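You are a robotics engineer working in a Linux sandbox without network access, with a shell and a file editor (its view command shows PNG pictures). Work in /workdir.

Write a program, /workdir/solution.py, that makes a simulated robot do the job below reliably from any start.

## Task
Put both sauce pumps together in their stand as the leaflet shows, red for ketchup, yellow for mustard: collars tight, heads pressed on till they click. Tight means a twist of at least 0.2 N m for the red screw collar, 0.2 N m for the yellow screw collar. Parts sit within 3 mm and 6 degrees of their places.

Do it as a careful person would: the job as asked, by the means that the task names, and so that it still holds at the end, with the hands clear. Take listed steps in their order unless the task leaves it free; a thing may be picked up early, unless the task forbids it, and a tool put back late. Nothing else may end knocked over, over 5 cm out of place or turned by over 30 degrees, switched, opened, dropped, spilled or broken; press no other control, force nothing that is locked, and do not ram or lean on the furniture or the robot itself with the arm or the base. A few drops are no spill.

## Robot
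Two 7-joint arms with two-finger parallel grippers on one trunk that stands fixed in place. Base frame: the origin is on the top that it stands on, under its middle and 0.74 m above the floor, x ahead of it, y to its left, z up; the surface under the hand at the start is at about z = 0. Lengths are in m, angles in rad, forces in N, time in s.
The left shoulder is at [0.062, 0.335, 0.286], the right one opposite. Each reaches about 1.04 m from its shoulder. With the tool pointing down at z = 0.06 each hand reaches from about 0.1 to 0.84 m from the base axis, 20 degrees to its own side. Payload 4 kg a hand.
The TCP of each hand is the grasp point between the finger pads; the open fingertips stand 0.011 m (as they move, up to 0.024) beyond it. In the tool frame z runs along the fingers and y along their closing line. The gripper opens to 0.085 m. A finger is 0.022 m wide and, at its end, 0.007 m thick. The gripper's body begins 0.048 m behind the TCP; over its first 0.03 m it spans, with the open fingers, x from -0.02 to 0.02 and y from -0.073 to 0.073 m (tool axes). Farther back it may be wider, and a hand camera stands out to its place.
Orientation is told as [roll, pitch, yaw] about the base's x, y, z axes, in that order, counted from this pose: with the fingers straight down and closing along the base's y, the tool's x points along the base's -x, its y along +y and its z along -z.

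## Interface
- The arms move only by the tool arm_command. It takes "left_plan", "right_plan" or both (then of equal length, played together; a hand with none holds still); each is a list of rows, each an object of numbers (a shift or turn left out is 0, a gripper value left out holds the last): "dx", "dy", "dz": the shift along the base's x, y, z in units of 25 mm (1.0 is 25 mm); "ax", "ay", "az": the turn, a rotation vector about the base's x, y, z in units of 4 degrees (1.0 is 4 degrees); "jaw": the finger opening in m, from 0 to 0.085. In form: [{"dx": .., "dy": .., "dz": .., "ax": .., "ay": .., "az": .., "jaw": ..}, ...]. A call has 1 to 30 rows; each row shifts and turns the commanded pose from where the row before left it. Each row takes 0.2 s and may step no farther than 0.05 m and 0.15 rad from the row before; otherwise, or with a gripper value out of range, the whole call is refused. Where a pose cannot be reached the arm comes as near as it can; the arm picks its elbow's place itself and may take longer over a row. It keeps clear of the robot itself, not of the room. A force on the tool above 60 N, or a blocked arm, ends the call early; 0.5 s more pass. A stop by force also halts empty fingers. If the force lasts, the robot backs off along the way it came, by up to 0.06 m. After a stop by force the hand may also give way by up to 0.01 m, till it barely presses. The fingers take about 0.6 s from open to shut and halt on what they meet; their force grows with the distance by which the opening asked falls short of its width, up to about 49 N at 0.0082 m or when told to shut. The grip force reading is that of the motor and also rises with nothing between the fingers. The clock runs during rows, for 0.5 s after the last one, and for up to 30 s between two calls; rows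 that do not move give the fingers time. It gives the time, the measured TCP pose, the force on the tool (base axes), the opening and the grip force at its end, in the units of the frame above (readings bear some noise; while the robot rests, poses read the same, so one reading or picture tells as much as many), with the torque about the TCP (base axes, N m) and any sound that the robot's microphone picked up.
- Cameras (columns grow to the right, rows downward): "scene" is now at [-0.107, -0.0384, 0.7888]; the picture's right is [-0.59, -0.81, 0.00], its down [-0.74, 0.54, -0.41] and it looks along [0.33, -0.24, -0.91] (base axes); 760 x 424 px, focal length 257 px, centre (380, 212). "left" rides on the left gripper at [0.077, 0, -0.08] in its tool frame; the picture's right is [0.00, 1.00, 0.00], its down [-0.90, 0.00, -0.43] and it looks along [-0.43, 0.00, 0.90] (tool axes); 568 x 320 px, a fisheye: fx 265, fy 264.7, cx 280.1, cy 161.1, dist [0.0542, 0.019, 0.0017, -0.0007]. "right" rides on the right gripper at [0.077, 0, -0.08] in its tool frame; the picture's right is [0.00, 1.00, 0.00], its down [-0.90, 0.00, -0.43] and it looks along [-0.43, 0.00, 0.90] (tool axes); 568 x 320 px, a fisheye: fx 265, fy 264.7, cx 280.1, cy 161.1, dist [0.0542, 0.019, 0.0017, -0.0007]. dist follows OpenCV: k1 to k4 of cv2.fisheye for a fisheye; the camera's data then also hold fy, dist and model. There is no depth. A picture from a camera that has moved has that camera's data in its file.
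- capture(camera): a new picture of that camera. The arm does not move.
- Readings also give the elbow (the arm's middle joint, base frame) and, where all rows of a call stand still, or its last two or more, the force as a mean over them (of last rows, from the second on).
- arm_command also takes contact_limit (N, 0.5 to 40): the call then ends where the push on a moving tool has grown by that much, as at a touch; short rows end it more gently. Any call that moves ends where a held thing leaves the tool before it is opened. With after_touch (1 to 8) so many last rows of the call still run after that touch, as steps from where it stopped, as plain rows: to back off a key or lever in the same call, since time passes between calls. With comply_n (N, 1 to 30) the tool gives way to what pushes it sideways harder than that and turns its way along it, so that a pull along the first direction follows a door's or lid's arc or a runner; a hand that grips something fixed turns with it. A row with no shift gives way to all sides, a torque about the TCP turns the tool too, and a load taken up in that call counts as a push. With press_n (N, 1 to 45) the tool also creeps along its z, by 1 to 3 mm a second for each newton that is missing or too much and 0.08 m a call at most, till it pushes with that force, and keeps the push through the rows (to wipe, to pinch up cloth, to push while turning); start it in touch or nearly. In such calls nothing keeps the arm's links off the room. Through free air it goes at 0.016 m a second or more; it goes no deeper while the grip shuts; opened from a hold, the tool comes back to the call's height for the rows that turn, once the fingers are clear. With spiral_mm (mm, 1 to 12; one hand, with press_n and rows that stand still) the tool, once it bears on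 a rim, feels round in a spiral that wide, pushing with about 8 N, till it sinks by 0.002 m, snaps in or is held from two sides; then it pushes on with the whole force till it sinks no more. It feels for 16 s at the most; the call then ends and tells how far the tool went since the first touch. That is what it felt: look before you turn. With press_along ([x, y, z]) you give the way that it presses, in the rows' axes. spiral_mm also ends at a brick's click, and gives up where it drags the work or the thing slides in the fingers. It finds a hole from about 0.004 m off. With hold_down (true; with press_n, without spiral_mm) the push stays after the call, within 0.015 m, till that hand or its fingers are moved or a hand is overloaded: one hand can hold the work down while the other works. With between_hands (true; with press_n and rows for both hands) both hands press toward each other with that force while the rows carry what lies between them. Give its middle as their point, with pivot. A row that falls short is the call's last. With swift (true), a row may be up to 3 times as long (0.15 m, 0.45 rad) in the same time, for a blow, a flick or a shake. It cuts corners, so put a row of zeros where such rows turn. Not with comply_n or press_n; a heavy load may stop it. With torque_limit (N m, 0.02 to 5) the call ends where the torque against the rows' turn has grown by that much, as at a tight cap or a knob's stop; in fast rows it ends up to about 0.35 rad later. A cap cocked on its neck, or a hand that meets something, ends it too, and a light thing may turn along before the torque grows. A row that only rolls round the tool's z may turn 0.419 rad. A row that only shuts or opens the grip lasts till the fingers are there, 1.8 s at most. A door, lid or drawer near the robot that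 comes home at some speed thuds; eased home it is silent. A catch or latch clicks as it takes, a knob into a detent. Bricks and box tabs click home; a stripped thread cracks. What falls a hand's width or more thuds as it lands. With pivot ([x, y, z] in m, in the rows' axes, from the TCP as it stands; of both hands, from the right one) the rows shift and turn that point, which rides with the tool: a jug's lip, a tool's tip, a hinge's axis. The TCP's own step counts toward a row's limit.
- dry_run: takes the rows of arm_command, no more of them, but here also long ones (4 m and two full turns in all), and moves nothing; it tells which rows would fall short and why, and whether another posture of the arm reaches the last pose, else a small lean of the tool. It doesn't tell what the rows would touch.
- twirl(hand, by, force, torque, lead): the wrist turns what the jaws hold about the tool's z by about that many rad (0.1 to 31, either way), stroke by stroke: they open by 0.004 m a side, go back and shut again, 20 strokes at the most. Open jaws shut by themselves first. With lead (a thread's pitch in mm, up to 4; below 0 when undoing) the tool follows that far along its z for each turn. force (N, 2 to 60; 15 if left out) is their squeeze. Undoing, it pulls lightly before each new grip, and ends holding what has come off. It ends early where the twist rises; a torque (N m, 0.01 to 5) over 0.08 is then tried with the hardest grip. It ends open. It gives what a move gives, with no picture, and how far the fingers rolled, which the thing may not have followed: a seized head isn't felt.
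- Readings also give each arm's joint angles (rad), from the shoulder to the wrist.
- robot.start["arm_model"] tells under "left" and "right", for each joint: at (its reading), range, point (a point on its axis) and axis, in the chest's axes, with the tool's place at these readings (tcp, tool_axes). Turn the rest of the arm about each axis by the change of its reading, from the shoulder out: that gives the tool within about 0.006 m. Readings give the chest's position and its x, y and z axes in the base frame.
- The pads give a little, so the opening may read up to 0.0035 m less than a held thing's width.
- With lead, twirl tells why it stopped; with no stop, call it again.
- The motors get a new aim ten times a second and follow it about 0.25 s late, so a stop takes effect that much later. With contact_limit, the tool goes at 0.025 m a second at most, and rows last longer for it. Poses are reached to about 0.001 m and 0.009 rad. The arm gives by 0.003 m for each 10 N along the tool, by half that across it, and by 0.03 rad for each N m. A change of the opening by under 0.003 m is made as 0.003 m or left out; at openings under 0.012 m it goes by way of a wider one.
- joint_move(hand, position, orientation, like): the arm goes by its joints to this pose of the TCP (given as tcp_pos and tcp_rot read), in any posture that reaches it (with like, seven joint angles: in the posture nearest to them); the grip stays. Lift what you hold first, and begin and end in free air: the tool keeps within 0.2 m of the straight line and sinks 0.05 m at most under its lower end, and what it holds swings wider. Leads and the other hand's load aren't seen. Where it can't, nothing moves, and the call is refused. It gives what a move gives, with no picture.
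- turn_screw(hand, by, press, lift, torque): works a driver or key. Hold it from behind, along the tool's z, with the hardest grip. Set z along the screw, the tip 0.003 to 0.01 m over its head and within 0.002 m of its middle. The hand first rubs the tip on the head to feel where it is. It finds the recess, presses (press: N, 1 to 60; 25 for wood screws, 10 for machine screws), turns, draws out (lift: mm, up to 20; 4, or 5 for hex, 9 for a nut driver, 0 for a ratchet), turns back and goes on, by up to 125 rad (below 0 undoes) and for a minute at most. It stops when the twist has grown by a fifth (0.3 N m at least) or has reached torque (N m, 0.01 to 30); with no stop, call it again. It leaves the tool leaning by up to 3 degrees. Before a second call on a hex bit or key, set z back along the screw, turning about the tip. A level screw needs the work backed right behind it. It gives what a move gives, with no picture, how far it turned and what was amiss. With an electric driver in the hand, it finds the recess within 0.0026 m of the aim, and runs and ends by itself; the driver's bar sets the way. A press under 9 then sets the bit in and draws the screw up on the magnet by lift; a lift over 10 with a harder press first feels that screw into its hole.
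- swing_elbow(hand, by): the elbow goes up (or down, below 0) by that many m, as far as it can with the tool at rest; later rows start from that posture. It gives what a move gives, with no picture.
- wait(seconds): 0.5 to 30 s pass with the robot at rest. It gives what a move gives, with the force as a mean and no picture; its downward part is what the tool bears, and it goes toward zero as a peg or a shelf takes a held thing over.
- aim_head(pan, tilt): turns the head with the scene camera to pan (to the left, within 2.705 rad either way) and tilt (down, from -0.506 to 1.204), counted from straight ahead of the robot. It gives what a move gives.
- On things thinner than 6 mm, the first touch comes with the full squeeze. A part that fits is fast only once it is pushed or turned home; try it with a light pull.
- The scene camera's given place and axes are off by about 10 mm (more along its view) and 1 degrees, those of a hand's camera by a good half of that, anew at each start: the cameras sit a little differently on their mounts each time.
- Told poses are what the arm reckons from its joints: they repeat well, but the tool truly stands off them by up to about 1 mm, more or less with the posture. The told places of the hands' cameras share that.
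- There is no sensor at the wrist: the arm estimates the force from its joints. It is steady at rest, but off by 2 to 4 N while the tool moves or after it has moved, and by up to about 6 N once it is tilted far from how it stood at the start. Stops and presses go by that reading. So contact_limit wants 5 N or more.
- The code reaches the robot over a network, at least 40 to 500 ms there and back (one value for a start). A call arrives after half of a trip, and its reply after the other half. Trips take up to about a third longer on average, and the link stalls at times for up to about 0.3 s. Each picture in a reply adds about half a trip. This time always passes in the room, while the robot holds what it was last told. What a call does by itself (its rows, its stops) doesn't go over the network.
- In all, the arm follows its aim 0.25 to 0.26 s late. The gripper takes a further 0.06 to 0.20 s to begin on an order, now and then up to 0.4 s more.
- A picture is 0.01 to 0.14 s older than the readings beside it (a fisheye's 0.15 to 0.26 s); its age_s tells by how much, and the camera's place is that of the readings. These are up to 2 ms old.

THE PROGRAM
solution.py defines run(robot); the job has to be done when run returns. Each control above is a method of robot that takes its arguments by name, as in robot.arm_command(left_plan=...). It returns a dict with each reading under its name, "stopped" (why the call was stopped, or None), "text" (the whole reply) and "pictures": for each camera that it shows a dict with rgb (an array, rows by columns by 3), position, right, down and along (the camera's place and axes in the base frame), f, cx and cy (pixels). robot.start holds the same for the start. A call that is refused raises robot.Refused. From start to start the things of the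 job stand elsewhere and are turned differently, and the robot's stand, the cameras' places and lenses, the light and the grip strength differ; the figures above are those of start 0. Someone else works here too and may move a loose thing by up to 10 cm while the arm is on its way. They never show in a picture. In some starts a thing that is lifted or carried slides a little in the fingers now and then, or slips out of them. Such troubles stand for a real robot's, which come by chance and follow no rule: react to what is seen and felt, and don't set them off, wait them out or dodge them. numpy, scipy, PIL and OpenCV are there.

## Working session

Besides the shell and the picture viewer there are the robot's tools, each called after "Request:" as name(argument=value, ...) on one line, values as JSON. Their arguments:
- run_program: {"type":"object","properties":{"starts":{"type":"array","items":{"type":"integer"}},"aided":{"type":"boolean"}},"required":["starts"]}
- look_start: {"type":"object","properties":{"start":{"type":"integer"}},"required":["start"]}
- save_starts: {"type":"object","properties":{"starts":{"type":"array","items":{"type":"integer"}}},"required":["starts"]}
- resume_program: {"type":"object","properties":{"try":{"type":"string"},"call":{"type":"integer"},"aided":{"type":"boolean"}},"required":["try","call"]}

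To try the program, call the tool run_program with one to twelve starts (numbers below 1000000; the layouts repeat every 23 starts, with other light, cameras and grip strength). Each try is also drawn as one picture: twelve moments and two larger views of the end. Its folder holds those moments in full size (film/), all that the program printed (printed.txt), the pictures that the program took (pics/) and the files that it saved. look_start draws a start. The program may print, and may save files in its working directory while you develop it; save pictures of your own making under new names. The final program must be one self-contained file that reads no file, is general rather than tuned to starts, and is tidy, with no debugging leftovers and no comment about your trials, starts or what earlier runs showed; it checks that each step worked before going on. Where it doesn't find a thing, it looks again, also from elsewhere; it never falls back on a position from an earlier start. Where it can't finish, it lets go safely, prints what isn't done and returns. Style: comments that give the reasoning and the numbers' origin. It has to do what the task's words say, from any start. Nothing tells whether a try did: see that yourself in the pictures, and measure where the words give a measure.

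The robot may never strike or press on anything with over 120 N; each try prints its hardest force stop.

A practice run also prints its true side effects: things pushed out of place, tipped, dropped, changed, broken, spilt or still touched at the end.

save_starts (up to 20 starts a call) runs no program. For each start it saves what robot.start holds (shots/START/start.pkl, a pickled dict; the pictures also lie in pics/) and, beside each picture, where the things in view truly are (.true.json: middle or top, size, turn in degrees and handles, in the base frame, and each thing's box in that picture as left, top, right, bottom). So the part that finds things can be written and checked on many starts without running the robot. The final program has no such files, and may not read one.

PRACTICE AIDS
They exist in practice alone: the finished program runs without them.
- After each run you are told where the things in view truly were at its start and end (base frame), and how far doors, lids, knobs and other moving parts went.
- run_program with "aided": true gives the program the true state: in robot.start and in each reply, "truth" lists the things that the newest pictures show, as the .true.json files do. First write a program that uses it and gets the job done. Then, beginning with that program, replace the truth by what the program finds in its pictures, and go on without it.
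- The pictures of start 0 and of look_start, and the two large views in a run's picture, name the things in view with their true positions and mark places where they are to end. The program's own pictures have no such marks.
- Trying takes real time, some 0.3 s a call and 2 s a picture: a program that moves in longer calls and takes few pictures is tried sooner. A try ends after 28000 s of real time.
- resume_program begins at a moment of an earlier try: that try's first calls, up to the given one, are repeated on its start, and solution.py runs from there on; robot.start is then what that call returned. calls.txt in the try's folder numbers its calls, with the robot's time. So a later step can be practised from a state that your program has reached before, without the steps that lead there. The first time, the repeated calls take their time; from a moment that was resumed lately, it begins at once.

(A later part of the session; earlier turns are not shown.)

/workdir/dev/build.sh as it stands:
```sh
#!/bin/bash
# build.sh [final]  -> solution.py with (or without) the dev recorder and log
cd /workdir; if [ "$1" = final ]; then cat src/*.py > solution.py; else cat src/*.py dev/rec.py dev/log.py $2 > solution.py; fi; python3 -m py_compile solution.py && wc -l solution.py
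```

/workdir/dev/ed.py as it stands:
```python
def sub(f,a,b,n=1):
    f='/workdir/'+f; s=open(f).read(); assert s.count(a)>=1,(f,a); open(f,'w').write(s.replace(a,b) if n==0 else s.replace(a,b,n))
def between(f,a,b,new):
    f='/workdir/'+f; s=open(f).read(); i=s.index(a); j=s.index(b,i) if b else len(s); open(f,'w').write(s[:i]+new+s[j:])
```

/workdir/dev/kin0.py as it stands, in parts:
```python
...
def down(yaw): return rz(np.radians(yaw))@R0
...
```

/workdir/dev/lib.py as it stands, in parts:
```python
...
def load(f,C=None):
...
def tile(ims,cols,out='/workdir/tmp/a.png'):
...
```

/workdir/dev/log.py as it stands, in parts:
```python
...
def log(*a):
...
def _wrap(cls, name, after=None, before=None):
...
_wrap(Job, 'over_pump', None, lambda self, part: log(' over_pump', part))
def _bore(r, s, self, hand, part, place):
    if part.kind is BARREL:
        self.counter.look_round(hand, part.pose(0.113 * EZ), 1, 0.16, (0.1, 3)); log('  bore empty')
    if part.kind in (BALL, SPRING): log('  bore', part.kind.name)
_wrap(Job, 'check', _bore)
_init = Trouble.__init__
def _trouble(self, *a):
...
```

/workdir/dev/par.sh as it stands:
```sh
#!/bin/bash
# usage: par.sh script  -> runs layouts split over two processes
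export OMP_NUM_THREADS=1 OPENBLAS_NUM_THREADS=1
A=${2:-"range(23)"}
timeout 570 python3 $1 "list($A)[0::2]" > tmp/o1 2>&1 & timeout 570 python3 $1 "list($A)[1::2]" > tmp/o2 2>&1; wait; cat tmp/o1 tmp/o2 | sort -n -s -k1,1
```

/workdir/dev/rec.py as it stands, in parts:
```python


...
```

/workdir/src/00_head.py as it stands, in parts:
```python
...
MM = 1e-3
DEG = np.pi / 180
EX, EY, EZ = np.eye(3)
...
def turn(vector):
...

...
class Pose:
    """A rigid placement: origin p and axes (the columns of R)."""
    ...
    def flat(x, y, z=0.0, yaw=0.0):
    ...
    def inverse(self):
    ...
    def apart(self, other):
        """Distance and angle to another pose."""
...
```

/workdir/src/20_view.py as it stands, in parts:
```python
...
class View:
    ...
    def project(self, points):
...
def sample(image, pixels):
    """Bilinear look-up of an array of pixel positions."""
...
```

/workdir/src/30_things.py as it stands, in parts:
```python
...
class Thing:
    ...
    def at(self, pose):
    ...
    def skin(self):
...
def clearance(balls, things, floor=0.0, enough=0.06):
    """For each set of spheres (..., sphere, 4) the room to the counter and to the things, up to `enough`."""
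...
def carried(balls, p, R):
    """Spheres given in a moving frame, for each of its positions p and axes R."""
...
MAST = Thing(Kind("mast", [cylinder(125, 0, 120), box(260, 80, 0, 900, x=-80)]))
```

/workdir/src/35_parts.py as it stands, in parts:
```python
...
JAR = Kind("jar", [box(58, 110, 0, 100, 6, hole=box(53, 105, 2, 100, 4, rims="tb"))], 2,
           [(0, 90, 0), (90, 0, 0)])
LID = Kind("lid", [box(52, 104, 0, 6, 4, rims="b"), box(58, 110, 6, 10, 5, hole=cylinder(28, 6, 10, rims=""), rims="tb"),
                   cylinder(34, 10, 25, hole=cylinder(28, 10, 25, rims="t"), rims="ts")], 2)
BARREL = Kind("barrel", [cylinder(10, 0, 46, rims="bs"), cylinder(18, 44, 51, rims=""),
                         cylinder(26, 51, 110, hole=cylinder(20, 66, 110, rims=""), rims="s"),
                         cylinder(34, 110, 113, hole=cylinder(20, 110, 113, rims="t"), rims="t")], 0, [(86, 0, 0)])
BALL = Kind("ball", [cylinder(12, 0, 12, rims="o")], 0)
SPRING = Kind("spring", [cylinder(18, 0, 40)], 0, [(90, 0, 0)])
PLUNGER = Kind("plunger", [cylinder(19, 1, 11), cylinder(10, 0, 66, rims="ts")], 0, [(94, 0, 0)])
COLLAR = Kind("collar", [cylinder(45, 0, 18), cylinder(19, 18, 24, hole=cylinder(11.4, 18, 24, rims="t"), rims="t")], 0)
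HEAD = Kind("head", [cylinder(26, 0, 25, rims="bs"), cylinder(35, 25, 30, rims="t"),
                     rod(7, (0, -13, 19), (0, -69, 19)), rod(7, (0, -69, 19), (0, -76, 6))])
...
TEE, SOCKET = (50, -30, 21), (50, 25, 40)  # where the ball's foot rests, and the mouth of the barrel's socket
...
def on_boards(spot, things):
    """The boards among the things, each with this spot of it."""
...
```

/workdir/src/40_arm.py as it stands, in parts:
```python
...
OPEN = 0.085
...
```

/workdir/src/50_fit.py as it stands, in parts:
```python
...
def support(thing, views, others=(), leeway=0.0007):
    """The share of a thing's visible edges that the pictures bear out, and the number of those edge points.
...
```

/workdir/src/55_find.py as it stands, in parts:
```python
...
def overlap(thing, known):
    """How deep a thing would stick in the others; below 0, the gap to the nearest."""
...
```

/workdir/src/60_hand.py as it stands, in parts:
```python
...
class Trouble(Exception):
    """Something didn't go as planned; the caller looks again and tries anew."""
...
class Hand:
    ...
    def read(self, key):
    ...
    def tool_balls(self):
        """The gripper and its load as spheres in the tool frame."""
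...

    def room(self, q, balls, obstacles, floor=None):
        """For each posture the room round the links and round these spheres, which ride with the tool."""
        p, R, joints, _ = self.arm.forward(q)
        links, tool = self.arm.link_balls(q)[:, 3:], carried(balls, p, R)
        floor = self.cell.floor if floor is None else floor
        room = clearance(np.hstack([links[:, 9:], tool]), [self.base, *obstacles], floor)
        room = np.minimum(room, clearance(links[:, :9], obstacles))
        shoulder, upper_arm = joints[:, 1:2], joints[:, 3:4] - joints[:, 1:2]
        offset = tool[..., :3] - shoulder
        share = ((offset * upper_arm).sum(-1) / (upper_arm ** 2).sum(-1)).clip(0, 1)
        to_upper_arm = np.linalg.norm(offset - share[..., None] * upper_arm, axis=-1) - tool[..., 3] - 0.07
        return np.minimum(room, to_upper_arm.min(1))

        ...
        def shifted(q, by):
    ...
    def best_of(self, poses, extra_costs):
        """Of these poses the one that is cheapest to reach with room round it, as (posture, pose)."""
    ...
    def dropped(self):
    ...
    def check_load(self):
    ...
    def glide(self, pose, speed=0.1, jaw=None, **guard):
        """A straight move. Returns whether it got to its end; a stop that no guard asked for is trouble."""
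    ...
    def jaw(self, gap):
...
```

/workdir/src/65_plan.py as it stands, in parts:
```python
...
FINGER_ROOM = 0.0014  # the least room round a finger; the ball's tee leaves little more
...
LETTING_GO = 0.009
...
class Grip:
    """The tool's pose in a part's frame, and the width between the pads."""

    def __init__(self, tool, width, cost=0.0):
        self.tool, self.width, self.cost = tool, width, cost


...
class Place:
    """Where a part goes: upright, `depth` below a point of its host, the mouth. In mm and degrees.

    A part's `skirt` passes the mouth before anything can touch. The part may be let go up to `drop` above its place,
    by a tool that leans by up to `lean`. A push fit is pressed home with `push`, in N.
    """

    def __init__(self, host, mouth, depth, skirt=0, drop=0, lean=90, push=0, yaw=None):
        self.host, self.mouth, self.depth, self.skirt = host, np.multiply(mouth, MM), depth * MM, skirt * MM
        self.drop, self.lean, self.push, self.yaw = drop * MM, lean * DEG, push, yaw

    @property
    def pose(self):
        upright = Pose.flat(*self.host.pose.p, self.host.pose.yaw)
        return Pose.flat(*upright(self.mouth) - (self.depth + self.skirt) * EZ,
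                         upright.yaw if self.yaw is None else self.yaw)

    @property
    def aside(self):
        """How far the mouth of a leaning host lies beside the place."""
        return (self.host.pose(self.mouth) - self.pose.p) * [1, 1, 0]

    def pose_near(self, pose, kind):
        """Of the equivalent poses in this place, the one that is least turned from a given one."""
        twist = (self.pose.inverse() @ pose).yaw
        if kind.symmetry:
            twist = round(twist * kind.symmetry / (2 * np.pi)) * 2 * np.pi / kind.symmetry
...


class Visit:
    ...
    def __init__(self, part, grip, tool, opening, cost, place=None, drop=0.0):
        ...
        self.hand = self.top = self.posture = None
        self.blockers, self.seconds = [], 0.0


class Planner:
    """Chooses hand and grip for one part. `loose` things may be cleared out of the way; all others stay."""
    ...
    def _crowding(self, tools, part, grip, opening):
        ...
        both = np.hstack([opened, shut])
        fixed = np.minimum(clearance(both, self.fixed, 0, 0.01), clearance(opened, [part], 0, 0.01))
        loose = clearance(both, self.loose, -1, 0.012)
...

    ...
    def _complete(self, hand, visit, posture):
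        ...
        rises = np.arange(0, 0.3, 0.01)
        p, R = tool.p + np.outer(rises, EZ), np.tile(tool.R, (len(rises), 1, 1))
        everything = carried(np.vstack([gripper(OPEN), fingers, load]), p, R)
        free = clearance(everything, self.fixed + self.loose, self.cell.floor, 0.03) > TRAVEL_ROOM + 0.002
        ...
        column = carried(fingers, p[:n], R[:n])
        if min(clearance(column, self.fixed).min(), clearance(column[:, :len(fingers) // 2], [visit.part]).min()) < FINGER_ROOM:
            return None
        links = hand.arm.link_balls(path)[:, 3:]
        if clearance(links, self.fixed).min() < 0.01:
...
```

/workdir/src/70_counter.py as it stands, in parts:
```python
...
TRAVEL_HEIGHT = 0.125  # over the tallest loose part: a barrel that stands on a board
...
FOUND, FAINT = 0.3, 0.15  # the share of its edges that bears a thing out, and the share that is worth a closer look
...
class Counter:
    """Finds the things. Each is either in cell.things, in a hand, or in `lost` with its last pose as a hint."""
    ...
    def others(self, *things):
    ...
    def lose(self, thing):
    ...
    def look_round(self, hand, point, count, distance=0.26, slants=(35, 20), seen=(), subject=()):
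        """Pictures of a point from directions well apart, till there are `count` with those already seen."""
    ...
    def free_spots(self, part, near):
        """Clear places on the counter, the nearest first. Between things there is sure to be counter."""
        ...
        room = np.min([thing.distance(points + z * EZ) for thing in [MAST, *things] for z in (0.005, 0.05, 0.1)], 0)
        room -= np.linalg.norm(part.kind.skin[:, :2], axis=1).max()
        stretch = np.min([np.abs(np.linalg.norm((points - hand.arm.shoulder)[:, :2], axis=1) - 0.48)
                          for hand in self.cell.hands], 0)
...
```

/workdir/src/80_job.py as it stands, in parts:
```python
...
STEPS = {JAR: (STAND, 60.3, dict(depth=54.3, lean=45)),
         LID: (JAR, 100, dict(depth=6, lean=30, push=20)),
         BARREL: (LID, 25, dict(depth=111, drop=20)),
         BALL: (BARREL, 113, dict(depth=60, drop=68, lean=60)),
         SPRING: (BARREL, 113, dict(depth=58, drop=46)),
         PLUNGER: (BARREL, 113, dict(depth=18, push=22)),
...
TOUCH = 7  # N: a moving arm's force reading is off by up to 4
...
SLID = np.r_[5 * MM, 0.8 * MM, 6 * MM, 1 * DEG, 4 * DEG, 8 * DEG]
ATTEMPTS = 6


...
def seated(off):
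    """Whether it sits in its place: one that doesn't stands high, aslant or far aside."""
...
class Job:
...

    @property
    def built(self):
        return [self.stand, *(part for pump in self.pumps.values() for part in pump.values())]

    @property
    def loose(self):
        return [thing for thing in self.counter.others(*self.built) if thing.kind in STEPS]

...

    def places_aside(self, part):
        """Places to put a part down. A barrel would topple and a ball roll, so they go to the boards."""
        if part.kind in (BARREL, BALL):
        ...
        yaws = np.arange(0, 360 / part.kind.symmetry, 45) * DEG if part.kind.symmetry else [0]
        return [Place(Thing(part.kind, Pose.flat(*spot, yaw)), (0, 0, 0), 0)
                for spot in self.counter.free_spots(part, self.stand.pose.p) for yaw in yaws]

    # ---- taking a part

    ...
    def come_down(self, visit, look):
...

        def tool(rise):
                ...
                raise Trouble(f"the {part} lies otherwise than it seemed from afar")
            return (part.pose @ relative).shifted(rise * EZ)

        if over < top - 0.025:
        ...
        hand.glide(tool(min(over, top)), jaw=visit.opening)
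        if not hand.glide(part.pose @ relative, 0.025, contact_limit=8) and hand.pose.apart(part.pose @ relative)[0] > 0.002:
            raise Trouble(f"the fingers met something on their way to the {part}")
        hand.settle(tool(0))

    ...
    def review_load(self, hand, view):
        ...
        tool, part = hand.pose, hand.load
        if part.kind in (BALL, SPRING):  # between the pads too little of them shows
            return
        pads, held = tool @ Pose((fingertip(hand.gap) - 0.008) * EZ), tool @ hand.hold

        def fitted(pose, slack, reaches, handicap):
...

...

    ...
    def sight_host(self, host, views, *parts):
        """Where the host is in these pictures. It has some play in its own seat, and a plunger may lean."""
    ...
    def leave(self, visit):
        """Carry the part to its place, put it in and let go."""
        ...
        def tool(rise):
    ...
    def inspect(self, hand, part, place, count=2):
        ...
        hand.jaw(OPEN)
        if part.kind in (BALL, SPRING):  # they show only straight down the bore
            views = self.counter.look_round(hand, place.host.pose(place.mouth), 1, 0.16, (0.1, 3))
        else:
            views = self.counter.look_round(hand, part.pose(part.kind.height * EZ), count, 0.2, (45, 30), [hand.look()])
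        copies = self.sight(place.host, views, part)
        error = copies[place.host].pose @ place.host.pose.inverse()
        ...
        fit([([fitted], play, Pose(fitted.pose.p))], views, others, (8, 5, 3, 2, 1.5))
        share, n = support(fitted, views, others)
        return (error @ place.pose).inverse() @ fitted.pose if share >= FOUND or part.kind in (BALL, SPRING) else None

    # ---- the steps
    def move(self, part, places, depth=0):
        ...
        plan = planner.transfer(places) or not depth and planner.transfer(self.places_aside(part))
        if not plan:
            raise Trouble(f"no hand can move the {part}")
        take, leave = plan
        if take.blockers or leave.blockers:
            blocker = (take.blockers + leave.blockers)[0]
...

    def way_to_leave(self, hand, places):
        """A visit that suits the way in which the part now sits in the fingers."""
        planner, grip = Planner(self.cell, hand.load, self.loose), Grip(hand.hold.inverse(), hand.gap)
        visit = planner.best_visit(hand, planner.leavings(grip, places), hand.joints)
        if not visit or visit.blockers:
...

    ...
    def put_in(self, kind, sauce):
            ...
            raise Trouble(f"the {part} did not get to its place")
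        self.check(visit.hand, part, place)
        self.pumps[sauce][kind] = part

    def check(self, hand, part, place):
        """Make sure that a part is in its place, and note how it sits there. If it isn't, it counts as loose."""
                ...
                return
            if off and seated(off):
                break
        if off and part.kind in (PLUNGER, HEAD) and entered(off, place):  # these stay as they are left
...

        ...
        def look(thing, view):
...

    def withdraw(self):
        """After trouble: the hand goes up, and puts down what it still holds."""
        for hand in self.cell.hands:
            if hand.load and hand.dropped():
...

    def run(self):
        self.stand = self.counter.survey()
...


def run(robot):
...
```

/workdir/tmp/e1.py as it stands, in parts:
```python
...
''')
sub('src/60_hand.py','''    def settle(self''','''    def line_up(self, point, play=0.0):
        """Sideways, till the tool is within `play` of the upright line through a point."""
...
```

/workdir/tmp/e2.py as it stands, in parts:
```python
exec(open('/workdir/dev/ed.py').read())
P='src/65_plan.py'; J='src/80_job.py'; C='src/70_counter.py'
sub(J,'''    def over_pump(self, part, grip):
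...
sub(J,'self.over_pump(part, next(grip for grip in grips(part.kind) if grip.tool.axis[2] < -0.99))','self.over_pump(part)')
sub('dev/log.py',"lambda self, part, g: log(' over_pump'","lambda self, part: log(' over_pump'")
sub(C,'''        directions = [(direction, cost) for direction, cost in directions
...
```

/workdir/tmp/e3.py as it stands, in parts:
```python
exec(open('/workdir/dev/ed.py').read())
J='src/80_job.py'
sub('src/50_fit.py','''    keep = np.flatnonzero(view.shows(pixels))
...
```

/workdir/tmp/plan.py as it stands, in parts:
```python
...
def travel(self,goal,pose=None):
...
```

```bash
cd /workdir && python - <<'E'
exec(open('dev/ed.py').read())
f='src/55_find.py'
open('/workdir/'+f,'a').write('''

def shows_in_bore(kind, barrel, view):
    """Whether a picture taken straight down a barrel's bore shows a ball in it, or a spring."""
    def rings(radii, z):
        circle = turn(np.outer(np.arange(36) * 10 * DEG, EZ)) @ EX
        return sample(view.grey, view.project(barrel.pose((np.multiply.outer(radii, circle) + z * EZ) * MM)))

    if kind is BALL:  # it is some 4 times as bright as the floor round it; the empty seat is darker than that floor
        return np.median(rings([1, 2, 3], 75)) > 1.5 * np.median(rings([7.5], 68))
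    profiles = rings(np.arange(5, 11, 0.25), 108)  # the top coil is a bright ridge; a bare wall only brightens outward
    troughs = np.maximum(np.minimum.accumulate(profiles), np.minimum.accumulate(profiles[::-1])[::-1])
    return (profiles - troughs).max(0).mean() > 6
''')
f='src/80_job.py'
sub(f,"""        if part.kind in (BALL, SPRING):  # they show only straight down the bore
            views = self.counter.look_round(hand, place.host.pose(place.mouth), 1, 0.16, (0.1, 3))
        else:
            views = self.counter.look_round(hand, part.pose(part.kind.height * EZ), count, 0.2, (45, 30), [hand.look()])
""","""        views = self.counter.look_round(hand, part.pose(part.kind.height * EZ), count, 0.2, (45, 30), [hand.look()])
""")
sub(f,"""        share, n = support(fitted, views, others)
        return (error @ place.pose).inverse() @ fitted.pose if share >= FOUND or part.kind in (BALL, SPRING) else None
""",'''        return (error @ place.pose).inverse() @ fitted.pose if support(fitted, views, others)[0] >= FOUND else None

    def check_bore(self, hand, part, barrel):
        """Make sure that a ball or a spring is in its barrel; in doubt, with the other camera too."""
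        for eye in (hand, hand.other):
            eye.jaw(OPEN)
            for view in self.counter.look_round(eye, barrel.pose(BARREL.height * EZ), 1, 0.16, (0.1, 3)):
                if shows_in_bore(part.kind, self.sight_host(barrel, [view]), view):
                    return
        self.counter.lose(part)
        raise Trouble(f"the {part} is not in the barrel")
''')
sub(f,"""        self.check(visit.hand, part, place)
        self.pumps[sauce][kind] = part
""","""        if kind in (BALL, SPRING):
            self.check_bore(visit.hand, part, place.host)
        else:
            self.check(visit.hand, part, place)
        self.pumps[sauce][kind] = part
""")
sub(f,"""            if part.kind in (BALL, SPRING):
                return
            if off and seated(off):
""","""            if off and seated(off):
""")
# approach from the side
sub(f,"""            return (part.pose @ relative).shifted(rise * EZ)
""","""            return (part.pose @ relative).shifted(rise * EZ + (rise > 0) * visit.entry * [1, 1, 0])
""")
sub(f,"""        if not hand.glide(part.pose @ relative, 0.025, contact_limit=8) and hand.pose.apart(part.pose @ relative)[0] > 0.002:
            raise Trouble(f"the fingers met something on their way to the {part}")
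""","""        for offset in [visit.entry] * bool(visit.entry.any()) + [0]:
            goal = (part.pose @ relative).shifted(offset)
            if not hand.glide(goal, 0.025, contact_limit=8) and hand.pose.apart(goal)[0] > 0.002:
                raise Trouble(f"the fingers met something on their way to the {part}")
""")
sub(f,"""        if not plan:
            raise Trouble(f"no hand can move the {part}")
""","""        if not plan:
            self.counter.lose(part)  # it may lie otherwise than it seemed
            raise Trouble(f"no hand can move the {part}")
""")
sub(f,"""Grip(hand.hold.inverse(), hand.gap)
""","""Grip(hand.hold.inverse(), hand.gap, proven=True)
""")
sub(f,"""Pose.flat(*spot, yaw)), (0, 0, 0), 0)
""","""Pose.flat(*spot, yaw)), (0, 0, 0), 0, drop=drop)
""")
sub(f,'''    def places_aside(self, part):
''','''    def places_aside(self, part, drop=0):
''')
between(f,"    def withdraw(self):","    def run(self):",'''    def set_down(self, hand):
        """The last resort: leave the load on a free spot just as it is held, and see afterward how it lies."""
        part, sag = hand.load, (hand.load.at(hand.hold).skin @ hand.pose.R[2]).min()
        poses = [Pose(spot + (0.19 - sag) * EZ, turn(yaw * DEG * EZ) @ hand.pose.R)
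                 for spot in self.counter.free_spots(part, self.stand.pose.p) for yaw in range(0, 360, 45)]
        with contextlib.suppress(Trouble):
            hand.travel(*hand.best_of(poses, np.zeros(len(poses))))
        top = hand.aim
        hand.glide(top.shifted(-(top.p[2] + sag) * EZ), 0.025, contact_limit=TOUCH)
        self.let_go(hand, hand.gap + LETTING_GO)
        hand.glide(top, 0.06)

    def let_go(self, hand, opening):
        part, hand.load = hand.load, None
        part.pose = hand.pose @ hand.hold
        self.counter.lose(part)
        hand.jaw(opening)

    def withdraw(self):
        """After trouble: the hands go up, and put down what they still hold."""
        for hand in sorted(self.cell.hands, key=lambda hand: hand.parked):
            if hand.load and hand.dropped():
                self.let_go(hand, hand.gap + LETTING_GO)
            lowest = (carried(hand.tool_balls(), hand.pose.p[None], hand.pose.R[None])[0] @ [0, 0, 1, -1]).min()
            if lowest < 0.21:  # over the heads of the pumps
                hand.aim = hand.pose
                hand.glide(hand.aim.shifted((0.21 - lowest) * EZ), 0.06)
            if hand.load:
                with contextlib.suppress(Trouble):
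                    self.leave(self.way_to_leave(hand, self.places_aside(hand.load, drop=8)))
            if hand.load:
                self.let_go(hand, OPEN) if hand.dropped() else self.set_down(hand)

''')
f='src/65_plan.py'
sub(f,'''    """The tool's pose in a part's frame, and the width between the pads."""

    def __init__(self, tool, width, cost=0.0):
        self.tool, self.width, self.cost = tool, width, cost
''','''    """The tool's pose in a part's frame, and the width between the pads. A `proven` one holds the part already."""

    def __init__(self, tool, width, cost=0.0, proven=False):
        self.tool, self.width, self.cost, self.proven = tool, width, cost, proven
''')
sub(f,"clearance(opened, [part], 0, 0.01))","clearance(opened, [] if grip.proven else [part], 0, 0.01))")
sub(f,'''        self.blockers, self.seconds = [], 0.0
''','''        self.blockers, self.seconds = [], 0.0
        # A finger gets into the mouth of a lying jar only along itself, from this far off.
        self.entry = -0.04 * tool.axis * (part.kind is JAR and grip.width < 0.01 and part.pose.tilt > 1)
''')
sub(f,"""        p, R = tool.p + np.outer(rises, EZ), np.tile(tool.R, (len(rises), 1, 1))
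""","""        p, R = tool.p + visit.entry + np.outer(rises, EZ), np.tile(tool.R, (len(rises), 1, 1))
""")
sub(f,"""        if min(clearance(column, self.fixed).min(), clearance(column[:, :len(fingers) // 2], [visit.part]).min()) < FINGER_ROOM:
            return None
""","""        beside_part = clearance(column[:, :len(fingers) // 2], [] if grip.proven else [visit.part]).min()
        if min(clearance(column, self.fixed).min(), beside_part) < FINGER_ROOM:
            return None
""")
f='dev/log.py'
between(f,"def _bore(","_init = Trouble","_wrap(Job, 'check_bore', lambda r, s, self, h, part, b: log('  in bore', part))\n_wrap(Job, 'set_down', None, lambda self, h: log(' set_down', h.load))\n")
E
cat tmp/plan.py
```

```text
exec(open('dev/lib.py').read())
class Fake:
    class Refused(Exception): pass
    def __init__(s,L): s.start=dict(start_of(L))
def setq(cell,hand,q):
    P=hand.arm.pose(q); r=cell.readings
    r[hand.name+'_joint angles']=q; r[hand.name+'_tcp_pos']=P.p; r[hand.name+'_tcp_rot']=Rotation.from_matrix(P.R@TOOL_DOWN).as_euler('xyz'); hand.aim=P
def travel(self,goal,pose=None):
    legs=self.route(goal); self.parked=False
    for q in legs: T[0]+=np.abs(q-self.joints).max()/.33+1; setq(self.cell,self,q)
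Hand.travel=travel
def take(self,v):
    h=v.hand; h.other.park(); h.cell.readings[h.name+'_finger_gap']=np.float64(.085); h.travel(v.posture); self.cell.things.remove(v.part); h.load,h.hold=v.part,v.grip.tool.inverse(); h.cell.readings[h.name+'_finger_gap']=np.float64(v.grip.width)
    lean=np.arccos(min(1,-v.tool.axis[2]))/DEG
    OUT.append(f'{v.part.kind.name[:3]}{h.name[0].upper()}'+(f'{lean:.0f}' if lean>3 else '')+(f'(c{v.cost:.0f})' if v.cost>3 else '')+(f'(g{v.grip.cost:.0f})' if v.grip.cost>3 else ''))
def leave(self,v):
    h=v.hand; h.travel(v.posture); p=h.load; h.load=None; p.pose=v.place.pose_near(v.tool@h.hold,p.kind); self.cell.things.append(p); h.cell.readings[h.name+'_finger_gap']=np.float64(.085)
    lean=np.arccos(min(1,-v.tool.axis[2]))/DEG
    OUT[-1]+=('>aside' if v.place.host not in self.built else '')+(f'>{lean:.0f}' if lean>3 else '')+(f'(c{v.cost:.0f})' if v.cost>3 else '')+(f'd{v.drop*1000:.0f}' if v.drop and VERB else '')
Job.take=take; Job.leave=leave; Job.inspect=lambda s,h,p,pl,c=0: pl.pose.inverse()@p.pose
Job.tighten=Job.click=lambda s,x:None; Job.withdraw=lambda s:None; Counter.search_everywhere=lambda s:None
VERB=len(sys.argv)>2
import builtins
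def print(*a,**k): builtins.print(*a,**k) if type(a[0]) is int else OUT.append('['+' '.join(map(str,a))+']')
for L in eval(sys.argv[1]):
    f=f'tmp/things{L}.pkl'; K={k.name:k for k in (*STEPS,STAND,LEAFLET)}
    job=Job(Fake(L)); OUT=[]; T=[0]
    if not os.path.exists(f):
        vs=views_of(RUNS[L],bal=False)
        for h in job.cell.hands: h.camera=[c for c in cams(vs) if c.name==h.name][0]
        job.counter.calibrate(vs); job.counter.gather(vs,*REACH)
        pickle.dump([(t.kind.name,t.kind is BOARDS[1],t.colour,t.pose.p,t.pose.R) for t in job.cell.things+job.counter.hinted],open(f,'wb'))
        TT=truth_all(L,vs); bad=[f'{t}:{d*1000:.0f}' for t in TT for d in [min([np.linalg.norm(x.middle-(t.middle if t.true_tilt==0 else t.true_centre)) for x in job.cell.things if x.kind is t.kind]+[9])] if d>.005]
        print(L,'lost',*job.counter.lost,'bad',*bad,flush=True); continue
    job.cell.things=[Thing(K.get(n) or BOARDS[b],Pose(p,R),c) for n,b,c,p,R in pickle.load(open(f,'rb'))]
    job.counter.footprints=[t.skin for t in job.cell.things]
    job.cell.floor=TRAVEL_HEIGHT; t0=time.time()
    job.counter.survey=lambda:[t for t in job.cell.things if t.kind is STAND][0]
    ATTEMPTS=1
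    job.run()
    print(L,*OUT,f'travel {T[0]:.0f} cpu {time.time()-t0:.0f}',flush=True)
```

```bash
cd /workdir && python - <<'E'
exec(open('dev/ed.py').read())
f='src/80_job.py'
sub(f,"for hand in sorted(self.cell.hands, key=lambda hand: hand.parked):","for hand in self.cell.hands:")
sub(f,"""                self.let_go(hand, hand.gap + LETTING_GO)
            lowest""","""                self.let_go(hand)
            lowest""")
sub(f,"""            if hand.load:
                with contextlib.suppress(Trouble):
                    self.leave(self.way_to_leave(hand, self.places_aside(hand.load, drop=8)))
            if hand.load:
                self.let_go(hand, OPEN) if hand.dropped() else self.set_down(hand)
""","""            with contextlib.suppress(Trouble):
                if hand.load:
                    self.leave(self.way_to_leave(hand, self.places_aside(hand.load, drop=8)))
            if hand.load:
                self.set_down(hand)
""")
sub(f,"""        self.let_go(hand, hand.gap + LETTING_GO)
""","""        self.let_go(hand)
""")
sub(f,"def let_go(self, hand, opening):\n",'def let_go(self, hand):\n        """Open the fingers, without knowing where their load is going to lie."""\n')
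sub(f,"""        self.counter.lose(part)
        hand.jaw(opening)
""","""        self.counter.lose(part)
        hand.jaw(hand.gap + LETTING_GO)
""")
sub(f,"""        part, sag = hand.load, (hand""","""        hand.check_load()
        part, sag = hand.load, (hand""") if 0 else None
sub(f,"""        part, sag = hand.load, (hand.load.at(hand.hold).skin @ hand.pose.R[2]).min()
        poses = [Pose(spot + (0.19 - sag) * EZ, turn(yaw * DEG * EZ) @ hand.pose.R)
                 for spot in self.counter.free_spots(part, self.stand.pose.p) for yaw in range(0, 360, 45)]
""","""        hand.check_load()
        sag = (hand.tool_balls() @ np.r_[hand.pose.R[2], -1]).min()
        poses = [Pose(spot + (0.19 - sag) * EZ, turn(yaw * DEG * EZ) @ hand.pose.R)
                 for spot in self.counter.free_spots(hand.load, self.stand.pose.p) for yaw in range(0, 360, 45)]
""")
sub(f,"""            lowest = (carried(hand.tool_balls(), hand.pose.p[None], hand.pose.R[None])[0] @ [0, 0, 1, -1]).min()
            if lowest < 0.21:  # over the heads of the pumps
                hand.aim = hand.pose
                hand.glide(hand.aim.shifted((0.21 - lowest) * EZ), 0.06)
""","""            rise = OVER_PUMPS + hand.sag - hand.pose.p[2]
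            if rise > 0:
                hand.aim = hand.pose
                hand.glide(hand.aim.shifted(rise * EZ), 0.06)
""")
sub(f,"""        sag = (hand.tool_balls() @ np.r_[hand.pose.R[2], -1]).min()
        poses = [Pose(spot + (0.19 - sag) * EZ,""","""        poses = [Pose(spot + (OVER_PUMPS + hand.sag) * EZ,""")
sub(f,"top.shifted(-(top.p[2] + sag) * EZ)","top.shifted((hand.sag - top.p[2]) * EZ)")
sub(f,"ATTEMPTS = 6\n","OVER_PUMPS = 0.21  # a finished pump is 0.193 m high\nATTEMPTS = 6\n")
sub('src/60_hand.py',"""    def room(self, q, balls""",'''    @property
    def sag(self):
        """How far the gripper or its load reaches below the TCP."""
        return -(self.tool_balls() @ np.r_[self.pose.R[2], -1]).min()

    def room(self, q, balls''')
s=open('tmp/plan.py').read()
s=s.replace("Job.tighten=Job.click","Job.check_bore=lambda *a:None; Counter.lose=lambda *a:None; Job.tighten=Job.click")
open('tmp/plan.py','w').write(s)
s=s.replace("    job.cell.floor=TRAVEL_HEIGHT;","""    rng=np.random.default_rng(L); C=job.cell
    for kind,rest in ((JAR,JAR.rests[1+(L%3==0)]),(BARREL,BARREL.rests[1])):
        t=[t for t in C.things if t.kind is kind][0]
        while True:
            p=rng.uniform((.2,-.55),(.85,.55)) if kind is BARREL else t.pose.p[:2]+rng.uniform(-.15,.15,2)
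            n=t.at(Pose.flat(*p,0,rng.uniform(0,7))@rest)
            if overlap(n,[MAST,*[h.base for h in C.hands],*job.counter.others(t)])<-.002: t.pose=n.pose; OUT.append(f'{t}{np.round(p,2)}{rest.R[2].round()}'); break
    job.cell.floor=TRAVEL_HEIGHT;""").replace("    job.run()\n","    for k in (BALL,SPRING,PLUNGER,COLLAR,HEAD): STEPS[k]=STEPS[k]\n    _s=Job.step; job.step=lambda k,s:_s(job,k,s) if k in (JAR,LID,BARREL) else None\n    job.run()\n")
open('tmp/plan2.py','w').write(s)
E
time dev/par.sh tmp/plan2.py "range(14)" | cut -c1-330
```

```text
0 jar[ 0.11 -0.23][0. 1. 0.] barrel[0.21 0.34][0. 1. 0.] jarR45(c6)(g27)>45 [yellow jar: no hand can move the jar] lidL15(g4)>15 barR75(c15)(g19)>75 travel 58 cpu 23
/workdir/tmp/plan2.py:17: UserWarning: Gimbal lock detected. Setting third angle to zero since it is not possible to uniquely determine all angles.
  h=v.hand; h.travel(v.posture); p=h.load; h.load=None; p.pose=v.place.pose_near(v.tool@h.hold,p.kind); self.cell.things.append(p); h.cell.readings[h.name+'_finger_gap']=np.float64(.085)
1 jar[ 0.84 -0.1 ][-1.  0.  0.] barrel[0.41 0.32][0. 1. 0.] [red jar: no hand can move the jar] [yellow jar: no hand can move the jar] travel 0 cpu 2
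2 jar[-0.01  0.2 ][-1.  0.  0.] barrel[0.63 0.07][0. 1. 0.] jarR15>15 [yellow jar: no hand can move the jar] lidR15(g4)>15 barR23(g19)>75 travel 37 cpu 28
3 jar[ 0.17 -0.47][0. 1. 0.] barrel[ 0.51 -0.37][0. 1. 0.] barR>aside jarL jarR60(c10)(g5)>30 lidR lidL barL barR45(c6)(g11)>45 travel 98 cpu 9
4 jar[ 1.02 -0.4 ][-1.  0.  0.] barrel[0.55 0.44][0. 1. 0.] jarR15(g4)>15 [yellow jar: no hand can move the jar] lidR15(g4)>15 barR15>15 travel 64 cpu 19
5 jar[0.16 0.14][-1.  0.  0.] barrel[0.21 0.48][0. 1. 0.] [red jar: no hand can move the jar] [yellow jar: no hand can move the jar] travel 0 cpu 4
6 jar[0.12 0.09][0. 1. 0.] barrel[0.44 0.54][0. 1. 0.] jarR30(g14)>aside>60 jarR jarR15>15 lidR30(g7)>30 lidR barR barL41(c5)(g9)>45 travel 80 cpu 22
7 jar[ 0.13 -0.16][-1.  0.  0.] barrel[0.2  0.35][0. 1. 0.] jarL45(c6)(g27)>45 jarR15>15 lidR30(g7)>30 lidR barR15>15 barR20(c11)(g26)>90(c6) travel 81 cpu 20
8 jar[1.08 0.22][-1.  0.  0.] barrel[ 0.51 -0.28][0. 1. 0.] jarR30(c7)(g23)>30 jarL60(c10)(g23)>30 lidL30(g7)>30 lidR barL barR23(c9)(g19)>75 travel 104 cpu 55
9 jar[0.24 0.31][0. 1. 0.] barrel[0.76 0.46][0. 1. 0.] barL18>aside jarR jarL45(c6)(g9)>45 lidR15(g4)>15 lidL barL barL45(c6)(g11)>45 travel 84 cpu 12
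10 jar[ 0.92 -0.26][-1.  0.  0.] barrel[0.65 0.38][0. 1. 0.] barR>aside pluR45(c14)(g10)>aside>45 jarR15>15 [yellow jar: no hand can move the jar] lidR30(g7)>30 barR travel 57 cpu 9
11 jar[-0.    0.16][-1.  0.  0.] barrel[0.71 0.19][0. 1. 0.] jarR15>15 [yellow jar: no hand can move the jar] lidR45(c6)(g11)>aside>45 lidR barR travel 37 cpu 20
12 jar[0.24 0.49][0. 1. 0.] barrel[ 0.64 -0.42][0. 1. 0.] colR(g15)>aside jarR30(g5)>30 jarL45(c6)(g9)>45 lidR lidL barR barR41(c5)(g9)>45 travel 99 cpu 13
13 jar[ 0.05 -0.14][-1.  0.  0.] barrel[ 0.24 -0.35][0. 1. 0.] jarL45(c6)(g27)>45 jarL45(c6)(g27)>45 lidR30(g7)>30 lidR30(g7)>30 barL11(c5)(g19)>75 [yellow barrel: no hand can move the barrel] travel 115 cpu 73
real	2m51.552s
user	5m11.327s
sys	0m0.771s
```

```bash
cd /workdir && python - <<'E'
exec(open('dev/ed.py').read())
f='src/65_plan.py'
sub(f,'''    by a tool that leans by up to `lean`. A push fit is pressed home with `push`, in N.
    """

    def __init__(self, host, mouth, depth, skirt=0, drop=0, lean=90, push=0, yaw=None):
''','''    by a tool that leans by up to `lean`. A push fit is pressed home with `push`, in N. With `rest`, it lies down.
    """

    def __init__(self, host, mouth, depth, skirt=0, drop=0, lean=90, push=0, yaw=None, rest=Pose()):
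''')
sub(f,"self.push, self.yaw = drop * MM, lean * DEG, push, yaw","self.push, self.yaw, self.rest = drop * MM, lean * DEG, push, yaw, rest")
sub(f,"""                         upright.yaw if self.yaw is None else self.yaw)
""","""                         upright.yaw if self.yaw is None else self.yaw) @ self.rest
""")
sub(f,"(self.host.pose(self.mouth) - self.pose.p) * [1, 1, 0]","(self.host.pose(self.mouth) - (self.pose @ self.rest.inverse()).p) * [1, 1, 0]")
f='src/80_job.py'
between(f,"    def places_aside","    # ---- taking a part",'''    def places_aside(self, part, drop=0):
        """Places to put a part down. A ball would roll and a barrel topple, so they go to the boards or are laid down."""
        places, rest = [], BARREL.rests[1] if part.kind is BARREL else Pose()
        if part.kind in (BARREL, BALL):
            spot, depth = (SOCKET, 30) if part.kind is BARREL else (TEE, 0)
            places = [Place(board, mouth, depth) for board, mouth in on_boards(spot, self.cell.things)]
            places = [place for place in places if overlap(part.at(place.pose), self.loose) < -0.003]
        if part.kind is BALL or places and part.pose.tilt < 1:
            return places
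        yaws = np.arange(0, 360 / max(part.kind.symmetry, 1), 45) if part.kind.symmetry or rest.tilt else [0]
        return places + [Place(Thing(part.kind, Pose.flat(*spot, yaw * DEG)), (0, 0, 0), 0, drop=drop, rest=rest)
                         for spot in self.counter.free_spots(part.at(part.pose), self.stand.pose.p) for yaw in yaws]

''')
sub(f,"free_spots(part.at(part.pose), self","free_spots(part, self")
sub('src/70_counter.py',"        room -= np.linalg.norm(part.kind.skin[:, :2], axis=1).max()\n","        room -= part.kind.radius if part.kind is BARREL else np.linalg.norm(part.kind.skin[:, :2], axis=1).max()\n")
E
timeout 500 python tmp/plan2.py "[13]" | cut -c1-330; dev/build.sh dev; python -c "import solution"
```

```text
13 jar[ 0.05 -0.14][-1.  0.  0.] barrel[ 0.24 -0.35][0. 1. 0.] jarL45(c6)(g27)>45 jarL45(c6)(g27)>45 lidR30(g7)>30 lidR30(g7)>30 barL11(c5)(g19)>75 [yellow barrel: no hand can move the barrel] travel 115 cpu 65
2350 solution.py
```

```bash
cd /workdir && sed 's/^    job.run()$/    t=[t for t in C.things if t.kind is BARREL][0]; job.stand=job.counter.survey(); P=Planner(C,t,job.loose); builtins.print(OUT,[(str(o),round(-overlap(t,[o])*1000)) for o in C.things if o is not t and overlap(t,[o])>-.045],P.can_take(),sum(len(P.takings(g)) for g in grips(BARREL)),len(job.places_aside(t)),P.transfer(job.places_aside(t))); continue/' tmp/plan2.py > tmp/plan3.py; timeout 500 python tmp/plan3.py "[13]" | cut -c1-400
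```

```text
['jar[ 0.05 -0.14][-1.  0.  0.]', 'barrel[ 0.24 -0.35][0. 1. 0.]'] [('red head', 34)] False 152 34 None
```

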